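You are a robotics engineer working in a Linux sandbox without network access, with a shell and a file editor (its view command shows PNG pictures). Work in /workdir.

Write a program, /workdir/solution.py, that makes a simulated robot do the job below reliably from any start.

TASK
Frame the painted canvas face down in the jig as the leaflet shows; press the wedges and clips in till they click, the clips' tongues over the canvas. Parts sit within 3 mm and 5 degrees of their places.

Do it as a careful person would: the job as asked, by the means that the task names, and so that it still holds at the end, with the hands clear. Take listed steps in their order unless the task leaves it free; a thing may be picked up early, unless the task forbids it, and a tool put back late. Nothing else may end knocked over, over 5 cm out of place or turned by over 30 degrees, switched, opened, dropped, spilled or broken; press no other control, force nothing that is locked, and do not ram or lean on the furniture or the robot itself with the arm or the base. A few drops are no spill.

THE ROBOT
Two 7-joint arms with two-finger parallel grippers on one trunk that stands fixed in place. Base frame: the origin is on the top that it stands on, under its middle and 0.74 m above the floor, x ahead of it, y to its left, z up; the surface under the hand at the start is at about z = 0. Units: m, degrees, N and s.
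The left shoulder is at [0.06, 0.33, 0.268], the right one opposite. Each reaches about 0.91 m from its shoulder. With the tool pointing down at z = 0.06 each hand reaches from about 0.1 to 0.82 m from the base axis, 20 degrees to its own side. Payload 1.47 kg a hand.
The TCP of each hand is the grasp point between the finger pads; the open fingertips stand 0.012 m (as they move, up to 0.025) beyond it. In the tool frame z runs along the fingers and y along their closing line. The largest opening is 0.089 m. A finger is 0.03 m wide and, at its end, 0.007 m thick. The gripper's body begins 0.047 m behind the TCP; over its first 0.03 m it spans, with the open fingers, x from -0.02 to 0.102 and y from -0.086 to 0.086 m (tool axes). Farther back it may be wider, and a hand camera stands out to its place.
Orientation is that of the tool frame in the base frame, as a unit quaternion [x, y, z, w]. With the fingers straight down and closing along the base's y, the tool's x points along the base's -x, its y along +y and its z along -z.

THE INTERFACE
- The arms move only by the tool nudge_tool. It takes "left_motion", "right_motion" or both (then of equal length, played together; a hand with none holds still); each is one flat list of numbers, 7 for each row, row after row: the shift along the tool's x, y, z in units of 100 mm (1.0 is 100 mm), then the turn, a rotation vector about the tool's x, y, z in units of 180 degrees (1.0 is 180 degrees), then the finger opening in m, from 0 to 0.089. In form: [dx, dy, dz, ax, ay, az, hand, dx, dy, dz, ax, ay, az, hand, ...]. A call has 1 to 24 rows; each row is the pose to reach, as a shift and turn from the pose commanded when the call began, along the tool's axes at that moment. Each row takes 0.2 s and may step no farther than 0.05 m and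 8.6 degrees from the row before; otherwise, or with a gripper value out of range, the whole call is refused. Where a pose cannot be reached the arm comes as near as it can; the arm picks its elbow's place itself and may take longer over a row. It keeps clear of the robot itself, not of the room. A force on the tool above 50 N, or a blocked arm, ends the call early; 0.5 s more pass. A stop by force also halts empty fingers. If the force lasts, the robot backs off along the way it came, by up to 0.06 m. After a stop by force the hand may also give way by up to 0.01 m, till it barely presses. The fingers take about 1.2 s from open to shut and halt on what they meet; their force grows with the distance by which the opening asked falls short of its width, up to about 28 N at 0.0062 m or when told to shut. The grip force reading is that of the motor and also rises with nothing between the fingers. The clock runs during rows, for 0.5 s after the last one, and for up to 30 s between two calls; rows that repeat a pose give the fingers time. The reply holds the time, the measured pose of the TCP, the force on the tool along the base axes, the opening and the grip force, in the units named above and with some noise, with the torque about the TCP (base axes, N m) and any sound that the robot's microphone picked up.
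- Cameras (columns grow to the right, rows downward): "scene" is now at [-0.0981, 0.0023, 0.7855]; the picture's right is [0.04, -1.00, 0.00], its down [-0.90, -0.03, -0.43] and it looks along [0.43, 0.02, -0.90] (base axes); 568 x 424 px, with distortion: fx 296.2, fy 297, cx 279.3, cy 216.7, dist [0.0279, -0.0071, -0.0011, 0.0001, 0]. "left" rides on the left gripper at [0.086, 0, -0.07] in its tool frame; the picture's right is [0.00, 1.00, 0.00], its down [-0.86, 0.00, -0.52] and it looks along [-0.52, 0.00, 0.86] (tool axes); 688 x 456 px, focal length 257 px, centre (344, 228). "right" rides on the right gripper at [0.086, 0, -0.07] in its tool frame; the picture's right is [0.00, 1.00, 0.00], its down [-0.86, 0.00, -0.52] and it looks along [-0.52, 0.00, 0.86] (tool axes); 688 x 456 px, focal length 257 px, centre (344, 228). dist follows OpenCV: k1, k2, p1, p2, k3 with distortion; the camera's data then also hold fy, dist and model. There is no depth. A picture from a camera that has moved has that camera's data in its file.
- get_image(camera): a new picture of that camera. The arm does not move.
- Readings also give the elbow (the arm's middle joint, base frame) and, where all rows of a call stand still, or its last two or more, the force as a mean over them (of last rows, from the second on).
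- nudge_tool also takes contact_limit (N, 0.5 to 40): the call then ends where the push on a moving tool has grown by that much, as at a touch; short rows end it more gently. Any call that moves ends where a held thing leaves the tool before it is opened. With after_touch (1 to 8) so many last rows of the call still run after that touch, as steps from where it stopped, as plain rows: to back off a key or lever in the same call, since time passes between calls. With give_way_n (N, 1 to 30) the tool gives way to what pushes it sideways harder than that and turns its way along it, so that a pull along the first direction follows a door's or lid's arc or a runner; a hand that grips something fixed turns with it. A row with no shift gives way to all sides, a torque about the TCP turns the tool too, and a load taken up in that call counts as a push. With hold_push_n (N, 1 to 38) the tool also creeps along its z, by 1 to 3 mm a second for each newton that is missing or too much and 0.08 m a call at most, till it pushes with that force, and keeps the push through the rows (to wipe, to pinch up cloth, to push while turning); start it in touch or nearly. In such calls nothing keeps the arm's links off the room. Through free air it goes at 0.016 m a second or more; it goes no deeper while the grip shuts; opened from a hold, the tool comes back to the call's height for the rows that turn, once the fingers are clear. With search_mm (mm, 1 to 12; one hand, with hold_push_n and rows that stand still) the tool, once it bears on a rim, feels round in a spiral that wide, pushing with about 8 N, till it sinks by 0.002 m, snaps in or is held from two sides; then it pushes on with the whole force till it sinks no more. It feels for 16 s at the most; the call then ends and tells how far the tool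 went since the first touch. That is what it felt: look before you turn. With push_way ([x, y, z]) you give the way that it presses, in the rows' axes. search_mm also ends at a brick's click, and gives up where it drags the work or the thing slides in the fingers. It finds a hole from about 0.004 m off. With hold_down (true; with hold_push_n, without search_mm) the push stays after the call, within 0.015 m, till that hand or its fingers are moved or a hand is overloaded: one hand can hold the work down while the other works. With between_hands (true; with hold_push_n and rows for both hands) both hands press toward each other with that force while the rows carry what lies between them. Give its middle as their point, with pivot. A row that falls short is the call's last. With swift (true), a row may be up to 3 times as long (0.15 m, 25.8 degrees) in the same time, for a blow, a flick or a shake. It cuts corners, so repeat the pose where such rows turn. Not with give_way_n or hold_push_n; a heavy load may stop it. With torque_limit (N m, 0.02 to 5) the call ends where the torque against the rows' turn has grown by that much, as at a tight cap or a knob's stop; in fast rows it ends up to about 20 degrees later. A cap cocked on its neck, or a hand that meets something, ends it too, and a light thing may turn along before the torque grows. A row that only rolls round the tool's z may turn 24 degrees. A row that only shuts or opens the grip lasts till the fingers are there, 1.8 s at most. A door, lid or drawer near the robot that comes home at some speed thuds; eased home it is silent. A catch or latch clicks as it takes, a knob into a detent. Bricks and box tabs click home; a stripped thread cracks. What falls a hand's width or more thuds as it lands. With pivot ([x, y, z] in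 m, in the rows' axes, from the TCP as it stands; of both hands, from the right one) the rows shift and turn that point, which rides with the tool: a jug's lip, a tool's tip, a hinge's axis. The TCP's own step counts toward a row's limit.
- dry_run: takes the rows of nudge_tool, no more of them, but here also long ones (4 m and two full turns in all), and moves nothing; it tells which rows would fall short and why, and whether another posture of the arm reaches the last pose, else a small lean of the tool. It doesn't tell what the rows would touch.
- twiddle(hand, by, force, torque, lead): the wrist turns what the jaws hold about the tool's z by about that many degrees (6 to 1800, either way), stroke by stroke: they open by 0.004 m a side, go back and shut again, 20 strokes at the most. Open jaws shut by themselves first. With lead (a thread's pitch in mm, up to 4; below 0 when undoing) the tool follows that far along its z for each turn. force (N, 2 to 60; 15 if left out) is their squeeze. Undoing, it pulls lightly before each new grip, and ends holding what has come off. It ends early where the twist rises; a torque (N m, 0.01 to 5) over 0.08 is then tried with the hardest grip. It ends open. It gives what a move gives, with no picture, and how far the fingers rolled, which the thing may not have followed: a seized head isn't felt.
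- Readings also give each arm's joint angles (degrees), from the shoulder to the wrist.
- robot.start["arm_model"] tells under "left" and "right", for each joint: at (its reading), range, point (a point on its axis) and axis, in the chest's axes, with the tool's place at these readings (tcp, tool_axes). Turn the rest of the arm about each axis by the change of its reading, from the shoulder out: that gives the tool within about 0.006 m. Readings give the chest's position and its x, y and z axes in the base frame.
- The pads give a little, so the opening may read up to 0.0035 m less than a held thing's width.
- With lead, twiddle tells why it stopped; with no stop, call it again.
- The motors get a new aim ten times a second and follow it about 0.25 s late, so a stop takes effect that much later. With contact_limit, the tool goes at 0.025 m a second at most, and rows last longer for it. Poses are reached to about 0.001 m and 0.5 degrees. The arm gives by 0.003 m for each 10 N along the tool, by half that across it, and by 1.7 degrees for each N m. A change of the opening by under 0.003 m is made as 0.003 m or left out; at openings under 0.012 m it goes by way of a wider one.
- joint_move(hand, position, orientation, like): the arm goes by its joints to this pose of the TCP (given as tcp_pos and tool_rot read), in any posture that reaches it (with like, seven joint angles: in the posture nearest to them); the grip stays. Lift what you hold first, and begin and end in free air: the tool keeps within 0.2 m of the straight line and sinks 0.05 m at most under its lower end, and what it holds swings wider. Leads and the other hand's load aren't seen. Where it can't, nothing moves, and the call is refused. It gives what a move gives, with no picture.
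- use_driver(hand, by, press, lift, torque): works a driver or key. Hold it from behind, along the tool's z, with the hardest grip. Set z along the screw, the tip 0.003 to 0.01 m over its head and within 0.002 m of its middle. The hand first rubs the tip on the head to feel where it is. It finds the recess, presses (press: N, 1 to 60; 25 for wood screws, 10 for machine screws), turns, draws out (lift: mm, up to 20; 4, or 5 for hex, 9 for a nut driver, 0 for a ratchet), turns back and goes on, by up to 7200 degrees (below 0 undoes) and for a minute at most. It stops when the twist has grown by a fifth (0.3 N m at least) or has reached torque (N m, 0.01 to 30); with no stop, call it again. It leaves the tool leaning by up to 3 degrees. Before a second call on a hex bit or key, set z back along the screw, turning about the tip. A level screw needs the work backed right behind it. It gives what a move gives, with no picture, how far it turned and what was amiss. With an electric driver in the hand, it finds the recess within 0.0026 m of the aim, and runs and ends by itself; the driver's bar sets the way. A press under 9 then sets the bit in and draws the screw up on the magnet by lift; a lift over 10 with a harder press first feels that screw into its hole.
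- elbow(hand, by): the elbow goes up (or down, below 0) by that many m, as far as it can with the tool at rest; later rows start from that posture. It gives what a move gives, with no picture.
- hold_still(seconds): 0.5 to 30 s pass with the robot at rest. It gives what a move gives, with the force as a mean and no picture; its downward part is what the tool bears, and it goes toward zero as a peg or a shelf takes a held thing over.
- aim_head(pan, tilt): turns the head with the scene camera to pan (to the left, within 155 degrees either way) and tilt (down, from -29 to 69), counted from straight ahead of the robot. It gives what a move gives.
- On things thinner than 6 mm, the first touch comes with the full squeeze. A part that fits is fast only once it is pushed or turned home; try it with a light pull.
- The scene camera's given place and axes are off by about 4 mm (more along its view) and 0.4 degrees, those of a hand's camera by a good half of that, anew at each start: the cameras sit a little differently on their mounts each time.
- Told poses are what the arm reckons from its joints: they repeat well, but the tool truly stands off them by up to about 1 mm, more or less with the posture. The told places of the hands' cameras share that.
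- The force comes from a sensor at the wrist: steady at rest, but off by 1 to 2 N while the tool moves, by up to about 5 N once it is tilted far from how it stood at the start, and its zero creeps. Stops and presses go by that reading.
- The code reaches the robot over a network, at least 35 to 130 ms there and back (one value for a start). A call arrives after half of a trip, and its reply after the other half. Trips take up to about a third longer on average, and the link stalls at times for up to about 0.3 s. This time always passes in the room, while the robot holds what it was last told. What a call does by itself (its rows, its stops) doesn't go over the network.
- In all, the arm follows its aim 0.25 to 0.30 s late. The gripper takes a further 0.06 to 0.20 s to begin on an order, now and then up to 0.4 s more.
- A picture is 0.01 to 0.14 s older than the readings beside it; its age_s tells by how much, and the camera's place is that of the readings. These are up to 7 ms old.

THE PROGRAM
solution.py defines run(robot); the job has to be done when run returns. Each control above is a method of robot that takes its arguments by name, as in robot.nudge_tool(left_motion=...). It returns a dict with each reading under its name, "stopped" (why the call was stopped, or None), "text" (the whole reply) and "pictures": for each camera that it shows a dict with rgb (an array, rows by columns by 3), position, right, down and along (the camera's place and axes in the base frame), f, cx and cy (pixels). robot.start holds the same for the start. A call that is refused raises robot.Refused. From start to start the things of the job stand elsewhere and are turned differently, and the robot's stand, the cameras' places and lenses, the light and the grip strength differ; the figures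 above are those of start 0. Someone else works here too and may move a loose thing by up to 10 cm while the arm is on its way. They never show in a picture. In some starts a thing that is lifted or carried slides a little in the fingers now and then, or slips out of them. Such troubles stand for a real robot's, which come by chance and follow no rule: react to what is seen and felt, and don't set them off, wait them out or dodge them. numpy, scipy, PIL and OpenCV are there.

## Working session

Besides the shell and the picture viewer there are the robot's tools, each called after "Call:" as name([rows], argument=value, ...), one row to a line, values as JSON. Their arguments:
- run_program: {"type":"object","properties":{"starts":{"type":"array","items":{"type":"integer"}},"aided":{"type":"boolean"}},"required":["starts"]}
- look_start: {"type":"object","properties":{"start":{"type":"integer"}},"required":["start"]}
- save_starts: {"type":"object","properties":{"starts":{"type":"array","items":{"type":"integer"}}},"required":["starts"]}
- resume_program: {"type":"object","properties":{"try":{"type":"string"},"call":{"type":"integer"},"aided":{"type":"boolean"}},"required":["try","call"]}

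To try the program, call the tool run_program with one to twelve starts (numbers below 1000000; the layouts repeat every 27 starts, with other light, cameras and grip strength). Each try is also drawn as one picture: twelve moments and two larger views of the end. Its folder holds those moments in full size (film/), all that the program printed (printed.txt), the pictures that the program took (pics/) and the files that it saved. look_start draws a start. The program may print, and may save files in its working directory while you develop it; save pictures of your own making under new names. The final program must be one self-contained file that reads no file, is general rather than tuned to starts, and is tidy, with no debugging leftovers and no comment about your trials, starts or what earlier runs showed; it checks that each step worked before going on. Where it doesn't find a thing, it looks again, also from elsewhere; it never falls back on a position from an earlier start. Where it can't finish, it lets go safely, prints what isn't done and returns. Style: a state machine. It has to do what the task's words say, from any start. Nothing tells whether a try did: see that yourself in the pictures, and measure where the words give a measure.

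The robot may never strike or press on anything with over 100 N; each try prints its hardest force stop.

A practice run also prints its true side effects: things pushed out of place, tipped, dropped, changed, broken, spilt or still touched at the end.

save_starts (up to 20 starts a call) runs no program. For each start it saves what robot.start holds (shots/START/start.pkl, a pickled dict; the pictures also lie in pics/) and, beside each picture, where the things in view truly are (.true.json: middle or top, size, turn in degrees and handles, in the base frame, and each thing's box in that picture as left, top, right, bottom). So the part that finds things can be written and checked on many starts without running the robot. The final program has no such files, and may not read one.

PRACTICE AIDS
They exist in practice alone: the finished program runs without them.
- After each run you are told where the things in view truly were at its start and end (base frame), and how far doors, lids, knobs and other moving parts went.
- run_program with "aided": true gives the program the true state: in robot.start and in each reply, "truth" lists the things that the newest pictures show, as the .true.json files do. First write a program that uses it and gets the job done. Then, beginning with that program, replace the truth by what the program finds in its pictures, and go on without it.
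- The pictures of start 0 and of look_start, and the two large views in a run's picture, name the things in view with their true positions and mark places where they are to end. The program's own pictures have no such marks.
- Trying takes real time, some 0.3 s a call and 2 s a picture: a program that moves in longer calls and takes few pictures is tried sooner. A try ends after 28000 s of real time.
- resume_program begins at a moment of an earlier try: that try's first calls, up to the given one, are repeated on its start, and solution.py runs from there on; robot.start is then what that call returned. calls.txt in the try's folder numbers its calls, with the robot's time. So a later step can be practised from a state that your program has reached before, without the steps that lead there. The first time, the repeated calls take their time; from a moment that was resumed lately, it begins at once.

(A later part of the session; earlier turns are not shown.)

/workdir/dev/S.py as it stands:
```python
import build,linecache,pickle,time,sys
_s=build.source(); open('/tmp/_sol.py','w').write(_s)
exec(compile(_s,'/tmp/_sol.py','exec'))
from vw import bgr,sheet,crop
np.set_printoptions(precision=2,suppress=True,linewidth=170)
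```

```bash
cd /workdir; cat src/g_job.py src/h_run.py; cat src/t_log.py; cat src/t_x.py; cat dev/lg.py dev/build.py dev/ed.py dev/p1.py dev/t8.py
```

```text
# ------------------------------------------------------------------ the job

STEPS = ('moulding', 'wedge', 'canvas', 'clip')
SURVEY_HEIGHT = 420.0
TOUCH, PRESS = 4.0, 30.0        # forces in N
MOST_TROUBLES = 30
SETTLED = spread_of((1, 1, 0.3), (0, 0, 0.6))
IN_HAND = spread_of((1.0, 0.2, 0.5), (1, 3, 1))


class Job:
    """The state machine: each state is a method that returns the next one."""

    def __init__(self, robot):
        self.arms = [Arm(robot, name) for name in ('right', 'left')]
        self.scene = Scene(self.arms)
        self.planner = Planner(self.scene)
        self.views = []         # the pictures taken before the cameras were calibrated
        self.move = None        # the pick and place under way
        self.held = None        # the pose of the part in the tool frame, while it is held
        self.troubles = 0

    def run(self, state):
        while state:
            try:
                state = state()
            except Trouble as trouble:
                print('Trouble:', trouble)
                self.troubles += 1
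                state = None

    # -------------------------------------------------------------- motions that the states share

    def go(self, arm, joints, pose=None):
        """Take an arm to a posture by a clear path, once the other arm is out of the way."""
        for other in self.arms:
            if other is not arm and np.abs(other.joints - other.home).max() > 0.3:
                self.travel(other, other.home)
        self.travel(arm, joints, pose)

    def travel(self, arm, joints, pose=None):
        loaded = self.held is not None and arm is self.move.arm
        outline = self.planner.outline(arm, (self.move.thing.shape, self.held) if loaded else None)
        route = self.planner.path(arm, joints, outline, [self.move.thing] if loaded else [], loaded)
        poses = list(arm.forward(route)[0])
        for posture, goal in zip(route, poses if pose is None else poses[:-1] + [pose]):
            reply = arm.swing(posture, goal)
            if loaded:
                self.check_hold()
            if reply['stopped']:
                raise Trouble(f'the {arm.name} arm was stopped: {reply["stopped"]}')

    def go_above(self, arm, tool, width, without=(), hover=HOVER):
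        site = self.planner.site(arm, tool, width, without, hover)
        if site:
            self.go(arm, site[1], shift(z=hover) @ tool)
        return bool(site)

    def check_hold(self):
        if self.move.arm.width < self.move.grip.width - 5:
            self.held = None
            raise Trouble(f'the {self.move.thing.kind} is not in the fingers')

    @staticmethod
    def lower(arm, tool, force=TOUCH):
        """Go to a pose but stop at a touch; gives how far above that pose the tool ends."""
        arm.glide(tool, step=4.0, contact_limit=force)
        return arm.pose[2, 3] - tool[2, 3]

    @staticmethod
    def rise(arm, height):
        arm.glide(shift(z=height) @ arm.aim)

    # -------------------------------------------------------------- getting to know the bench

    def survey(self):
        """Look over the whole bench from above with each hand."""
        for arm in self.arms:
            if arm.pose[2, 3] < 330:
                self.rise(arm, 335 - arm.pose[2, 3])
            arm.grip(0)
        for arm in self.arms:
            for y in (-60, 190, 440):
                camera = shift(330, arm.side * y, SURVEY_HEIGHT) @ turn(Z, -90 * arm.side) @ make_pose(np.c_[Y, X, -Z], 0)
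                tool = camera @ inverse(arm.mount)
                for joints in arm.postures(tool)[:1]:
                    self.go(arm, joints, tool)
                    self.views.append(arm.look())
                    self.scene.find_landmarks(self.views[-1])
        return self.calibrate

    def calibrate(self):
        """Measure each arm's height on the jig's plate and its camera's place against the jig."""
        jig = self.scene.one('jig')
        jig.pose, jig.seat = shift(z=-jig.pose[2, 3]) @ jig.pose, 'bench'
        for arm in self.arms[::-1]:
            self.touch_plate(arm, jig)
            views = []
            for distance, offset in ((250, 70 * Y), (180, -60 * X), (230, -70 * Y), (170, 30 * X)):
                viewpoint = self.planner.viewpoint(arm, jig.middle + offset, (distance,), [view.eye - view.spot + jig.middle + offset for view in views])
                if viewpoint:
                    self.go(arm, *viewpoint)
                    views.append(arm.look())
                    views[-1].spot = jig.middle + offset
            pose = calibrate(arm, jig.pose, views + [view for view in self.views if view.arm is arm])
            if arm is self.arms[-1]:
                jig.pose = pose
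            arm.revise(pose[:3, 3] - jig.pose[:3, 3])
            arm.slack = 4
            self.views += views
        self.scene.things = [jig, self.scene.one('leaflet')]
        self.scene.one('leaflet').seen_from = np.inf
        self.scene.one('leaflet').pose[2, 3] = 0
        for view in self.views:
            view.mask_hand()
            self.scene.observe(view)
        self.views = []
        return self.choose

    def touch_plate(self, arm, jig):
        spot = shift(*jig.middle[:2], PLATE_TOP + tip_reach(0))
        tools = [spot @ turn(Z, heading) @ shift(along, 0, 1) @ DOWNWARD for heading in range(0, 360, 45) for along in (0, 40)]
        sites = [self.planner.site(arm, tool, 0, (), 20.0) for tool in tools]
        tool = tools[min(range(len(tools)), key=lambda k: sites[k][0] if sites[k] else np.inf)]
        if self.go_above(arm, tool, 0, (), 20.0):
            self.lower(arm, shift(z=4) @ tool)
            arm.glide(shift(z=-5) @ tool, step=1.0, rest=0, contact_limit=2.5)
            height = arm.pose[2, 3] - spot[2, 3]
            if arm.reply['stopped'] and abs(height) < 3:
                arm.revise(height * Z)
            self.rise(arm, 40)

    # -------------------------------------------------------------- one pick and place

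    def choose(self):
        """Plan the next move of the first step that is not done."""
        kind = next((kind for kind in STEPS if self.scene.open_seats(kind)), None)
        if kind is None:
            return self.leave
        self.planner.forget()
        seats = self.scene.open_seats(kind)
        loose = [thing for thing in self.scene.of_kind(kind) if thing.seat is None or thing.seat[0] == 'block']
        for length in range(1, 5):
            for thing in sorted(loose, key=lambda thing: (thing.failures, -thing.score)):
                self.move = self.planner.chain(thing, thing.pose, seats, length)
                if self.move:
                    return self.approach
        raise Trouble('nothing to move')

    def approach(self):
        """Go above the part with open fingers and look at it closely."""
        move = self.move
        arm, thing, planned = move.arm, move.thing, move.thing.pose
        arm.grip(move.grip.width + ELBOW_ROOM)
        self.go(arm, move.pick, shift(z=HOVER) @ planned @ move.grip.pose)
        view = arm.look()
        if thing.seat:
            thing.pose = fit_pose(thing.shape, thing.pose, [view], spread_of((1, 1, 1), (3, 3, 8)), screens=self.scene.screens(thing))
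        self.scene.observe(view)
        if thing not in self.scene.things:
            return self.choose
        thing.pose = nearest_likeness(thing.kind, thing.pose, planned)
        distance, angle = apart(thing.pose, planned)
        if distance > 10 or angle > 15 or not self.planner.site(arm, thing.pose @ move.grip.pose, move.grip.width, [thing]):
            return self.choose
        return self.grasp

    def grasp(self):
        move = self.move
        arm, thing, tool = move.arm, move.thing, move.thing.pose @ move.grip.pose
        arm.glide(shift(z=HOVER - 15) @ tool)
        if self.lower(arm, tool) > 2.5:
            raise Trouble(f'the fingers met something above the {thing.kind}')
        if arm.reply['stopped']:
            self.rise(arm, 1.0)
        arm.grip(0)
        self.held = inverse(arm.pose) @ thing.pose
        thing.seat = None
        self.check_hold()
        return self.carry

    def carry(self):
        move = self.move
        self.rise(move.arm, 30)
        self.check_hold()
        self.go(move.arm, move.place, shift(z=HOVER + move.grip.short) @ move.target @ move.grip.pose)
        return self.set_down

    def set_down(self):
        """Look at the part in the fingers and at its seat, and bring the two together."""
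        move = self.move
        arm, thing = move.arm, move.thing
        view = arm.look()
        thing.pose = fit_pose(thing.shape, view.tool @ self.held, [view], IN_HAND, axes=view.tool[:3, :3])
        self.held = inverse(view.tool) @ thing.pose
        target = move.target
        if move.seat:
            before = self.scene.seat_pose(move.seat)
            for other in self.scene.things:
                if other.kind in ('jig', 'block') or other.kind == 'moulding' and other.seat:
                    other.pose = fit_pose(other.shape, other.pose, [view], SETTLED, (4, 3, 2, 2), self.scene.screens(other))
            target = self.scene.seat_pose(move.seat) @ inverse(before) @ target
        self.target = target
        tool = target @ inverse(self.held)
        if move.seat and thing.kind == 'moulding':
            outward = shift(*-4 * target[:3, 1])
            arm.glide(shift(z=28) @ outward @ tool)
            self.lower(arm, shift(z=8.3) @ outward @ tool)
            self.lower(arm, shift(z=8.3) @ tool, 10)
        else:
            arm.glide(shift(z=22) @ tool)
        return self.insert

    def insert(self):
        move = self.move
        arm, thing = move.arm, move.thing
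        tool = self.target @ inverse(self.held)
        gap = self.lower(arm, shift(z=move.grip.short - 1) @ tool, 6) + move.grip.short - 1
        print('gap', thing.kind, move.seat, round(gap, 1), move.grip.short)
        return self.release

    def release(self):
        move = self.move
        arm, thing = move.arm, move.thing
        arm.grip(move.grip.width + ELBOW_ROOM)
        self.held, thing.pose, thing.seat = None, self.target, move.seat
        self.rise(arm, HOVER)
        return self.press if thing.kind in SMALL and move.seat and move.seat[0] != 'block' else self.check

    def press(self):
        move = self.move
        arm, thing = move.arm, move.thing
        arm.look()
        arm.grip(0)
        top = WEDGE_HEIGHT if thing.kind == 'wedge' else CLIP_TOP
        tools = [thing.pose @ shift(z=top + tip_reach(0)) @ quarter @ DOWNWARD for quarter in QUARTERS[::2]]
        tool = min(tools, key=lambda tool: apart(tool, arm.pose)[1])
        arm.glide(shift(z=15) @ tool)
        print('touch', self.lower(arm, shift(z=-3) @ tool, 2) - 3)
        for force in (5, 10, 15, 20, 30):
            arm.glide(arm.pose, rest=4, hold_push_n=force)
            print(force, arm.pose[2, 3] - tool[2, 3], arm.force)
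        self.rise(arm, HOVER)
        return self.check

    def check(self):
        move = self.move
        arm, thing = move.arm, move.thing
        view = arm.look()
        pose = fit_pose(thing.shape, thing.pose, [view], SETTLED, screens=self.scene.screens(thing))
        print('check', thing.kind, untwist(inverse(thing.pose) @ pose).round(2), match_score(thing.kind, pose, view, self.scene.screens(thing)))
        thing.pose = pose
        return self.choose

    def leave(self):
        for arm in self.arms:
            self.travel(arm, arm.home)
        return None


def run(robot):
    job = Job(robot)
    job.run(job.survey)
import pickle, time, copy, os, functools, traceback
np.set_printoptions(precision=2, suppress=True, linewidth=170)
TRACE, LOOKS = [], []
class Spy:
    def __init__(self, robot):
        self._r, self.n, self.start, self.Refused, self.truth = robot, 0, robot.start, robot.Refused, None
    def __getattr__(self, name):
        if name.startswith('_'): raise AttributeError(name)
        f = getattr(self._r, name)
        def call(**k):
            self.n += 1
            try:
                r = f(**k)
            except self.Refused as e:
                TRACE.append('%d %s REFUSED %s' % (self.n, name, e)); raise
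            self.truth = r.get('truth', self.truth)
            if name != 'get_image':
                h = k.get('hand') or ('left' if 'left_motion' in k else 'right')
                o = {a: b for a, b in k.items() if 'motion' not in a and a not in ('hand', 'position', 'orientation', 'like')}
                extra = {a: b for a, b in r.items() if not a.startswith(('left', 'right', 'chest', 'head', 'stopped')) and a not in ('t', 'text', 'pictures', 'truth', 'stopped')}
                TRACE.append('%d t%.0f %s %s %s p%s F%s w%.1f %s %s' % (self.n, r['t'], name[:5], h[0], ' '.join('%s=%s' % (a[:4], b) for a, b in o.items()), (1000 * np.array(r[h + '_tcp_pos'])).round(1), np.round(r[h + '_ft_force'], 1), 1000 * r[h + '_grip_width'], ('TOUCH' if 'as was asked' in (r['stopped'] or '') else r['stopped'] or ''), extra or ''))
                if os.environ.get('TXT') or 'click' in r['text'] or 'thud' in r['text'] or 'search_mm' in k: TRACE.append('   TXT ' + ' | '.join(l for l in r['text'].split('\n') if not l.startswith(('left_', 'right_', 'chest', 'head', 't:')) and 'truth' not in l)[:500])
            return r
        return call
def snapshot(job):
    arms = {a.name: {k: copy.deepcopy(v) for k, v in a.__dict__.items() if k not in ('robot', 'reply')} for a in job.arms}
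    things = [dict(t.__dict__) for t in job.scene.things]
    m = job.move and dict(job.move.__dict__, thing=job.scene.things.index(job.move.thing) if job.move.thing in job.scene.things else None, arm=job.move.arm.name, grip=dict(job.move.grip.__dict__))
    rest = {k: v for k, v in job.__dict__.items() if k not in ('arms', 'scene', 'planner', 'views', 'move') and not callable(v)}
    return copy.deepcopy(dict(arms=arms, things=things, move=m, rest=rest, on_mat=job.scene.on_mat))
def restore(job, s):
    s = copy.deepcopy(s)
    for a in job.arms: a.__dict__.update(s['arms'][a.name])
    job.scene.things = []
    for t in s['things']:
        x = Thing(t['kind'], t['pose']); x.__dict__.update(t); job.scene.things.append(x)
    job.scene.on_mat = s['on_mat']; job.__dict__.update(s['rest'])
    m = s['move']
    job.move = m and m['thing'] is not None and Move(**dict(m, thing=job.scene.things[m['thing']], arm=next(a for a in job.arms if a.name == m['arm']), grip=Grip(**m['grip']))) or None
STATES = 'survey calibrate choose search approach grasp carry set_down insert release press check inspect leave recover put_back give_up nudge'.split()
def run(robot):
    global print
    spy, states, t0 = Spy(robot), [], time.process_time()
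    resume = globals().get('RESUME')
    if resume:
        old = pickle.load(open('/workdir/runs/%s/log.pkl' % resume[0], 'rb'))
        now, spy.start = robot.start, old['start']
    job = Job(spy)
    real_print = print
    def print(*a):
        real_print(*a); TRACE.append('>> ' + ' '.join(map(str, a)))
    look = Arm.look
    def spied(arm):
        s = snapshot(job); v = look(arm)
        LOOKS.append(dict(n=spy.n, state=states[-1][1], arm=arm.name, told=v.told, opening=v.opening, focal=v.focal, centre=v.centre, snap=s, truth=spy.truth))
        TRACE.append('%d look %s' % (spy.n, arm.name))
        return v
    Arm.look = spied
    def wrap(name, f):
        @functools.wraps(f)
        def state():
            states.append((spy.n, name, snapshot(job))); m = job.move
            TRACE.append('== %s @%d cpu%.0f' % (name, spy.n, time.process_time() - t0) + (' %s %s->%s %s w%.0f cost%.1f' % (m.thing.kind, m.thing.middle.round(), m.seat or m.target[:2, 3].round(), m.arm.name, m.grip.width, m.cost) if name == 'approach' else ''))
            if globals().get('STOP') and STOP(job, name): return None
            return f()
        return state
    for name in STATES:
        if hasattr(job, name): setattr(job, name, wrap(name, getattr(job, name)))
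    first = job.survey
    if resume:
        n, name, s = [x for x in old['states'] if x[0] == resume[1] and (len(resume) < 3 or x[1] == resume[2])][0]
        restore(job, s); spy.n = n; first = getattr(job, name)
        for a in job.arms: a.note(now); a.aim = a.__dict__.get("aim") if "aim" in s["arms"][a.name] else a.pose
    try:
        job.run(first)
    except Exception:
        print(traceback.format_exc())
    states.append((spy.n, 'choose', snapshot(job)))
    open('trace.txt', 'w').write('\n'.join(TRACE) + '\n')
    pickle.dump(dict(looks=LOOKS, states=states, start=spy.start), open('log.pkl', 'wb'))
    real_print('calls', spy.n, 'looks', len(LOOKS), 'cpu', round(time.process_time() - t0), 'troubles', job.troubles)
RESUME = ('010_start1', 158)
def insert(self):
    move = self.move; arm = move.arm; T = self.target
    tool = T @ inverse(self.held); rng = np.random.default_rng(1); self.rec = []
    for k in range(26):
        dx, dy = rng.uniform(-2.2, 1.0), rng.uniform(-1.0, 1.5)
        t = T @ shift(dx, dy) @ inverse(self.held)
        arm.glide(shift(z=20) @ t, shift(z=12.5) @ t, step=5)
        arm.look(); p0 = arm.pose
        g = self.lower(arm, shift(z=6) @ t, 3) + 6
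        e = apply(inverse(T), apply(arm.pose, self.held[:3, 3]))
        self.rec.append((dx, dy, p0, arm.pose, g, arm.force))
        print('%.1f %.1f (%.1f %.1f):%.1f' % (dx, dy, e[0], e[1], g), end='; ') if 0 else None
        self.rise(arm, 20 - g)
    def touch(p):
        arm.glide(shift(z=4) @ p); arm.glide(shift(z=-4) @ p, step=0.5, rest=0, contact_limit=2.5); z = arm.pose[2, 3] - p[2, 3]; self.rise(arm, 12); return round(z, 2)
    side = self.scene.seated(('moulding', 0)).pose
    inward = shift(*(self.scene.one('jig').middle - T[:3, 3])[:2] * 0.6)
    print('wedge foot on plate', touch(shift(z=-POCKET_FLOOR) @ inward @ tool) if not arm.glide(shift(z=22) @ tool, shift(z=22) @ inward @ tool)['stopped'] else 0)
    arm.grip(30); self.rise(arm, 35)
    for w in (0, 12, 22, 36):
        arm.grip(w); p = side @ shift(50, 15, BACK_TOP + tip_reach(w)) @ turn(Z, 90) @ DOWNWARD
        p = min([p, p @ turn(Z, 180)], key=lambda p: apart(p, arm.pose)[1])
        arm.glide(shift(z=25) @ p); print('moulding top', w, touch(p), touch(p))
    arm.grip(0); p = shift(*side[:3, 1] * 50, ) @ shift(z=-BACK_TOP + tip_reach(0) - tip_reach(36)) @ shift(*side[:3, 0] * -50) @ p
    arm.glide(shift(z=35) @ p); print('plate', touch(p), touch(p)); self.rise(arm, 50)
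    return None
Job.insert = insert
from tr import *
from PIL import Image
exec(open('/workdir/src/t_log.py').read().split('STATES =')[0].replace('np.set_printoptions','#'))
class Log:
    def __init__(s,run):
        s.dir=glob.glob('/workdir/runs/%s*'%run)[0]; s.D=pickle.load(open(s.dir+'/log.pkl','rb'))
        s.looks={l['n']:l for l in s.D['looks']}
        s.files=sorted(glob.glob(s.dir+'/pics/*_left.png')+glob.glob(s.dir+'/pics/*_right.png'),key=lambda f:int(os.path.basename(f).split('_')[0]))
        s.files=[f for f in s.files if not os.path.basename(f).startswith('000_')][-len(s.looks):]
        s.files=dict(zip(s.looks,s.files))
    def job(s,snap):
        rb=Rb();rb.start=s.D['start'];j=Job(rb);restore(j,snap);return j
    def state(s,n,name=None):
        return s.job([x for x in s.D['states'] if x[0]==n and name in (None,x[1])][0][2])
    def at(s,n,job=None):
        l=s.looks[n];j=job or s.job(l['snap']);a=next(a for a in j.arms if a.name==l['arm'])
        cam=l['told']@a.mount;a.pose=shift(*-a.error)@l['told'];a.width=l['opening']
        pic=dict(rgb=np.array(Image.open(s.files[n]).convert('RGB')),right=cam[:3,0],down=cam[:3,1],along=cam[:3,2],position=cam[:3,3]/1000,f=l['focal'],cx=l['centre'][0]+.5,cy=l['centre'][1]+.5)
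        return j,View(a,pic)
    def after(s,n):
        return s.job([x for x in s.D['states'] if x[0]>=n][0][2])
    def truth(s,n): return s.looks[n]['truth']
def zoom(view,things,centre,half=60,scale=5,screens=(),dots=True):
    c=view.project(np.asarray(centre,float))[0];u0,v0=int(c[0]-half),int(c[1]-half)
    im=cv2.warpAffine(bgr(dict(rgb=view.rgb)),np.array([[scale,0,(.5-u0)*scale-.5],[0,scale,(.5-v0)*scale-.5]]),(int(2*half*scale),)*2,flags=cv2.INTER_CUBIC)
    im=(255*(im/255.)**0.7).astype(np.uint8)
    for t in things if dots else []:
        e=match_edges(view,t.shape,t.pose,2,screens)
        if len(e.points):
            for u,v in (view.project(e.points)[0]+.5-(u0,v0))*scale: cv2.circle(im,(int(u),int(v)),1,(255,255,0),-1)
    return im
def d6(a,b): return untwist(inverse(a)@b)*[1,1,1,57.3,57.3,57.3]
import sys,glob,os
def source(tail=None):
    s=''.join(open(f).read() for f in sorted(glob.glob('/workdir/src/[a-h]_*.py')))
    if tail:
        for t in tail.split(','): s+='\n\n'+open('/workdir/src/%s.py'%t).read()
    return s.rstrip()+'\n'
if __name__=='__main__':
    open('/workdir/solution.py','w').write(source(sys.argv[1] if len(sys.argv)>1 else None))
def sub(p,a,b,n=1):
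    p='/workdir/src/'+p+'.py' if '/' not in p else p
    s=open(p).read(); assert a in s,(p,a); open(p,'w').write(s.replace(a,b) if n==0 else s.replace(a,b,n))
def between(p,a,b,new):
    p='/workdir/src/'+p+'.py'
    s=open(p).read(); i=s.index(a); j=s.index(b,i) if b else len(s); open(p,'w').write(s[:i]+new+s[j:])
from tr import *
def layout(k):
    vs,T=start_views(k);arms=[v.arm for v in vs];sc=Scene(arms);rng=np.random.default_rng(k)
    for t in T:
        kk,P=truth_pose(t)
        if kk=='clip': P=shift(P[0,3],P[1,3])@turn(Z,rng.uniform(0,360))@resting('clip',Y*rng.choice([-1,1]))
        if kk in SHAPES: sc.things.append(Thing(kk,P,1,seat='bench' if kk=='pad' else None))
    b=sc.one('block').pose[:3,3];sc.things.append(Thing('jig',shift(b[0]-45,b[1]-420),1))
    sc.on_mat=(sc.cells[:,0]<700)&(sc.cells[:,1]<b[1]+230)&(sc.cells[:,1]>b[1]-1050)
    for a in arms:
        a.joints=a.postures(shift(300, a.side * 620, 330) @ turn(Z, 180 + a.side * 50) @ DOWNWARD)[0];a.pose=a.forward(a.joints[None])[0][0]
    return sc
if __name__=='__main__':
  for k in map(int,sys.argv[1:]):
    sc=layout(k);pl=Planner(sc);print('==',k,sc.one('jig').middle,sc.missing());t0=time.time()
    park={a:a.joints for a in sc.arms}
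    for kind in ('moulding','wedge','canvas','clip'):
        for _ in range(20):
            loose=[t for t in sc.of_kind(kind) if not t.seat or t.seat[0]=='block']
            if not loose or (kind!='moulding' and len([t for t in sc.of_kind('moulding') if t.seat])<4): break
            t=time.time();pl.forget();m=None
            for n in (1,2,3,4):
                ms=[]
                for th in loose:
                    ms+=filter(None,[pl.chain(th,th.pose,sc.open_seats(kind),n)])
                    if ms: break
                if ms: m=ms[0];break
            if not m: print('STUCK',kind,[t.middle for t in loose],round(time.time()-t,1));break
            t1=time.time();a=m.arm;a.width=m.grip.width
            try:
                p1=pl.path(a,m.pick,pl.outline(a));a.joints=m.pick
                p2=pl.path(a,m.place,pl.outline(a,(m.thing.shape,inverse(m.grip.pose))),[m.thing],True)
            except Trouble as e: print(e);p1=p2=[]
            a.joints=park[a]
            lean=[round(math.degrees(math.acos(-(p@m.grip.pose)[2,2]))) for p in (m.thing.pose,m.target)]
            print(kind[:4],m.thing.middle.round(),'n',n,a.name[0],m.seat or m.target[:2,3].round(),'w',m.grip.width,'lean',lean,'short %.1f cost %.1f'%(m.grip.short,m.cost),'q3',np.degrees([m.pick[2],m.place[2]]).round(),'hops',len(p1),len(p2),'t %.1f %.1f'%(t1-t,time.time()-t1))
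            m.thing.pose,m.thing.seat=m.target,m.seat
    print('total',round(time.time()-t0))
from lg import *
L=Log(sys.argv[1]);ims=[]
for n in map(int,sys.argv[2:]):
    j,v=L.at(n);k=L.after(n);t=k.move.thing if k.move else j.move.thing
    things=[x for x in k.scene.things if x is t or x.seat and x.kind in('moulding','block','wedge','clip','canvas') or x.kind=='block']
    ims+=[zoom(v,things,t.middle+(v.ground(v.project(t.middle)[0]-(0,25),t.middle[2])-t.middle),70,3.4,dots=False),zoom(v,things,t.middle+(v.ground(v.project(t.middle)[0]-(0,25),t.middle[2])-t.middle),70,3.4,k.scene.screens(*[x for x in k.scene.things if x is not t]))]
sheet(ims,4,'/workdir/pics/m1.png')
```

View /workdir/start0/pics/000_scene.png

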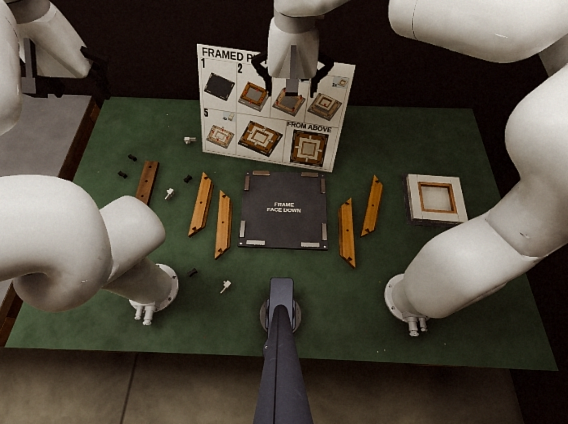

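```bash
cd /workdir; ls runs runs/010* | head -60; cat dev/tr.py; ls shots | head -40; sed -n 1,400p runs/010*/trace.txt | cut -c1-170 | tail -75
```

```text
runs:
001_start0
004_start1
005_start1
006_start0
006_start22
007_start1
008_start1
009_start1
010_start1
011_start1
012_start1
013_start1

runs/010_start1:
calls.txt
film
film.png
log.pkl
pics
printed.txt
solution.py
trace.txt
from S import *
import json,os,glob
class Rb:
    class Refused(Exception): pass
def truth_pose(t):
    n=t['name'];c=np.array(t['centre'])*1000;y=t['yaw']
    B=shift(c[0],c[1],t['foot_top_z'][0]*1000)@turn(Z,y)
    if n=='frame molding': return 'moulding',B@shift(0,-18.5,0)
    if n=='corner wedge': return 'wedge',B@turn(Z,45)
    if n=='painted canvas': return 'canvas',B
    if n=='felt pad': return 'pad',B
    if n=='clip block': return 'block',B@turn(Z,90)
    if n=='framing leaflet': return 'leaflet',B@turn(Z,90)@shift(-95,0,0)
    if n=='canvas clip': return 'clip',B
    return n,B
def start_views(k):
    rb=Rb(); rb.start=pickle.load(open('/workdir/shots/%d/start.pkl'%k,'rb'))
    out=[]
    for n in ('left','right'):
        a=Arm(rb,n); out.append(View(a,rb.start['pictures'][n]))
    T={}
    for f in glob.glob('/workdir/shots/%d/pics/*.true.json'%k):
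        for t in json.load(open(f))['things']: T[(t['name'],tuple(t['centre']))]=t
    return out,list(T.values())
def draw(view,things,scale=1.0,screens=()):
    im=cv2.resize(bgr(dict(rgb=view.rgb)),None,fx=scale,fy=scale,interpolation=cv2.INTER_CUBIC)
    for t in things:
        e=match_edges(view,t.shape,t.pose,2,screens)
        if not len(e.points): continue
        uv=(view.project(e.points)[0]+.5)*scale
        for u,v in uv.astype(int): im[min(v,im.shape[0]-1),min(u,im.shape[1]-1)]=(255,255,0)
        cv2.putText(im,'%s %.2f'%(t.kind[:2],t.score),tuple(uv.min(0).astype(int)),0,0.4,(0,255,255))
    return im
def compare(scene,T):
    out=[];used=set()
    for t in T:
        k,P=truth_pose(t)
        if k not in SHAPES or k=='pad': continue
        c=np.array(t['centre'])*1000 if k!='leaflet' else apply(P,SHAPES[k].middle)
        cand=sorted(scene.of_kind(k),key=lambda x:np.linalg.norm((x.middle-c)[:2]))
        if not cand or np.linalg.norm((cand[0].middle-c)[:2])>20: out.append('MISS %s%s'%(k[:4],c[:2].round()));continue
        x=cand[0];used.add(x);d=np.linalg.norm((x.middle-c)[:2])
        ang=apart(nearest_likeness(k,x.pose,P),P)[1] if k!='clip' else 0
        out.append('%s %.0f/%.0f/%.2f'%(k[:2],d,ang,x.score)+(' up%s'%x.pose[2,:3].round() if k=='clip' and abs(x.pose[2,1])<.9 or k=='wedge' and x.pose[2,2]<.9 else ''))
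    for x in scene.things:
        if x not in used and x.kind!='pad': out.append(('' if x.kind=='jig' else 'EXTRA ')+'%s%s %.2f'%(x.kind[:4],x.middle[:2].round(),x.score))
    return ', '.join(out)
def log_views(path):
    D=pickle.load(open(path,'rb'));rb=Rb();rb.start=D['start']
    arms={n:Arm(rb,n) for n in ('left','right')};vs=[];T={}
    for l in D['log']:
        a=arms[l['hand']];a.note(l['reply']);vs.append(View(a,l['pic']))
        for t in l.get('truth') or []: T[(t['name'],tuple(t['centre']))]=t
    return list(arms.values()),vs,list(T.values()),D
0
1
10
11
12
13
14
15
16
17
18
19
2
20
21
22
23
24
25
26
3
4
5
6
7
8
9
130 t207 nudge l  p[397.7  -6.  114.1] F[-0.5  0.2 -0.1] w30.8  
== press @130 cpu17
131 look left
132 t208 nudge l  p[397.6  -6.1 113.9] F[-0.3  0.1 -0.1] w0.0  
133 t212 nudge l  p[393.9 -10.2  74.5] F[-0.1  0.2  0.1] w0.0  
134 t213 nudge l cont=2 p[394.  -10.2  67.7] F[ 0.   0.3 -0.1] w0.0 TOUCH {'stopped in row 4 (left hand)': "the force on the tool changed by as much as was asked; the com
>> touch 7.853213893572331
135 t215 nudge l hold=5 p[394.5 -11.   66.9] F[-0.6  1.3  4.1] w0.0  
>> 5 7.05321389357232 [-0.6  1.3  4.1]
136 t217 nudge l hold=10 p[394.6 -11.1  66.6] F[-2.6  2.1  9.8] w0.0  
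>> 10 6.753213893572337 [-2.6  2.1  9.8]
137 t218 nudge l hold=15 p[394.7 -11.3  66.4] F[-4.3  4.2 14.1] w0.0  
>> 15 6.55321389357232 [-4.3  4.2 14.1]
138 t220 nudge l hold=20 p[394.6 -11.7  66.2] F[-6.4  6.  20. ] w0.0  
>> 20 6.353213893572303 [-6.4  6.  20. ]
139 t222 nudge l hold=30 p[395.1 -12.1  65.7] F[-9.8  9.9 30.4] w0.0  
>> 30 5.853213893572303 [-9.8  9.9 30.4]
140 t223 nudge l  p[394.1 -11.1  99.6] F[ 0.2  0.  -0.3] w0.0  
== check @140 cpu17
141 look left
>> check wedge [ 2.1   0.08 -0.09  0.    0.   -0.  ] (np.float64(0.3301907191486939), np.float64(0.6335403726708074))
== choose @141 cpu17
== approach @141 cpu17 wedge [376. 134.   8.]->('wedge', 2) right w12 cost0.9
142 t226 nudge r  p[ 299.6 -618.8  329.5] F[0.2 0.3 0. ] w20.4  
143 t228 joint l  p[354.2 355.9 246.3] F[-0.3 -0.3  0. ] w0.0  
144 t231 joint l  p[299.9 620.6 331.5] F[-0.6  0.  -0.2] w0.0  
145 t233 joint r  p[ 397.4 -304.9  205.8] F[ 0.6  0.3 -0.1] w20.4  
146 t236 joint r  p[376.7 133.9  80.9] F[ 0.4  0.5 -0.1] w20.4  
147 look right
== choose @147 cpu18
== approach @147 cpu18 wedge [515. 247.   8.]->('wedge', 0) left w12 cost0.9
148 t238 nudge l  p[300.3 620.1 331.4] F[-0.4 -0.1  0. ] w20.7  
149 t240 joint r  p[ 398.  -308.2  205.1] F[-0.1  0.7 -0.4] w20.4  
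150 t242 joint r  p[ 300.1 -618.6  330. ] F[ 0.3  0.4 -0.6] w20.4  
151 t245 joint l  p[514.9 247.5  82.5] F[-0.1  0.7 -0.2] w20.7  
152 look left
== grasp @152 cpu19
153 t247 nudge l  p[515.8 248.8  68.5] F[-0.3  0.1  0. ] w20.7  
154 t250 nudge l cont=4.0 p[515.  249.   33.8] F[-0.1  0.2 -0.1] w20.7  
155 t251 nudge l  p[515.1 249.   33.9] F[-0.1  0.2  0. ] w12.0  
== carry @155 cpu19
156 t252 nudge l  p[515.2 249.3  64.2] F[-0.2  0.1 -0.4] w12.0  
157 t254 joint l  p[529.6 141.7 104.7] F[-0.1  0.1 -0.2] w12.0  
158 t256 joint l  p[ 395.  -187.8  104. ] F[-0.1  0.2 -0.1] w12.0  
== set_down @158 cpu19
159 look left
160 t259 nudge l  p[ 392.6 -191.3   75.3] F[-0.1  0.  -0.1] w12.0  
== insert @160 cpu20
161 t261 nudge l cont=6 p[ 393.  -191.6   57.1] F[-0.2  0.4  0.7] w12.0 TOUCH {'stopped in row 7 (left hand)': "the force on the tool changed by as much as was asked; the
>> gap wedge ('wedge', 0) 3.8 1.950000035579393
== release @161 cpu20
162 t262 nudge l  p[ 392.9 -191.7   57.2] F[ 0.  -0.1  0.5] w20.7  
163 t264 nudge l  p[ 392.5 -191.6  105.1] F[ 0.  -0.1 -0.5] w20.7  
== press @163 cpu20
164 look left
165 t265 nudge l  p[ 392.8 -191.8  105. ] F[ 0.   0.  -0.2] w0.0  
166 t266 nudge l  p[ 395.  -189.1   74.9] F[-0.4  0.3 -0.1] w0.0  
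167 t268 nudge l cont=2 p[ 395.4 -189.4   61.3] F[-0.3  0.3  0.6] w0.0 TOUCH {'stopped in row 6 (left hand)': "the force on the tool changed by as much as was asked; the 
>> touch 1.2543366595180387
168 t270 nudge l hold=5 p[ 395.5 -189.8   61.1] F[-1.8  2.6  5.3] w0.0  
>> 5 1.054336659518043 [-1.8  2.6  5.3]
169 t271 nudge l hold=10 p[ 395.5 -189.8   60.9] F[-3.7  4.4 11.2] w0.0  
>> 10 0.8543366595180473 [-3.7  4.4 11.2]
170 t273 nudge l hold=15 p[ 395.6 -189.8   60.8] F[-5.3  7.1 15.8] w0.0  
>> 15 0.7543366595180387 [-5.3  7.1 15.8]
171 t275 nudge l hold=20 p[ 395.4 -189.7   59.8] F[-5.5  9.1 20.6] w0.0  {'heard': 'snap'}
>> 20 -0.24566334048196126 [-5.5  9.1 20.6]
172 t276 nudge l hold=30 p[ 395.4 -189.8   59.7] F[-9.2 14.8 30.8] w0.0  
>> 30 -0.34566334048195557 [-9.2 14.8 30.8]
173 t278 nudge l  p[ 395.1 -189.2   89.7] F[-0.3 -0.2  0. ] w0.0  
== check @173 cpu20
174 look left
>> check wedge [-0.59 -0.47  0.01  0.   -0.    0.  ] (np.float64(0.8784886832566361), np.float64(0.4906832298136646))
== choose @174 cpu20
>> Trouble: nothing to move
```

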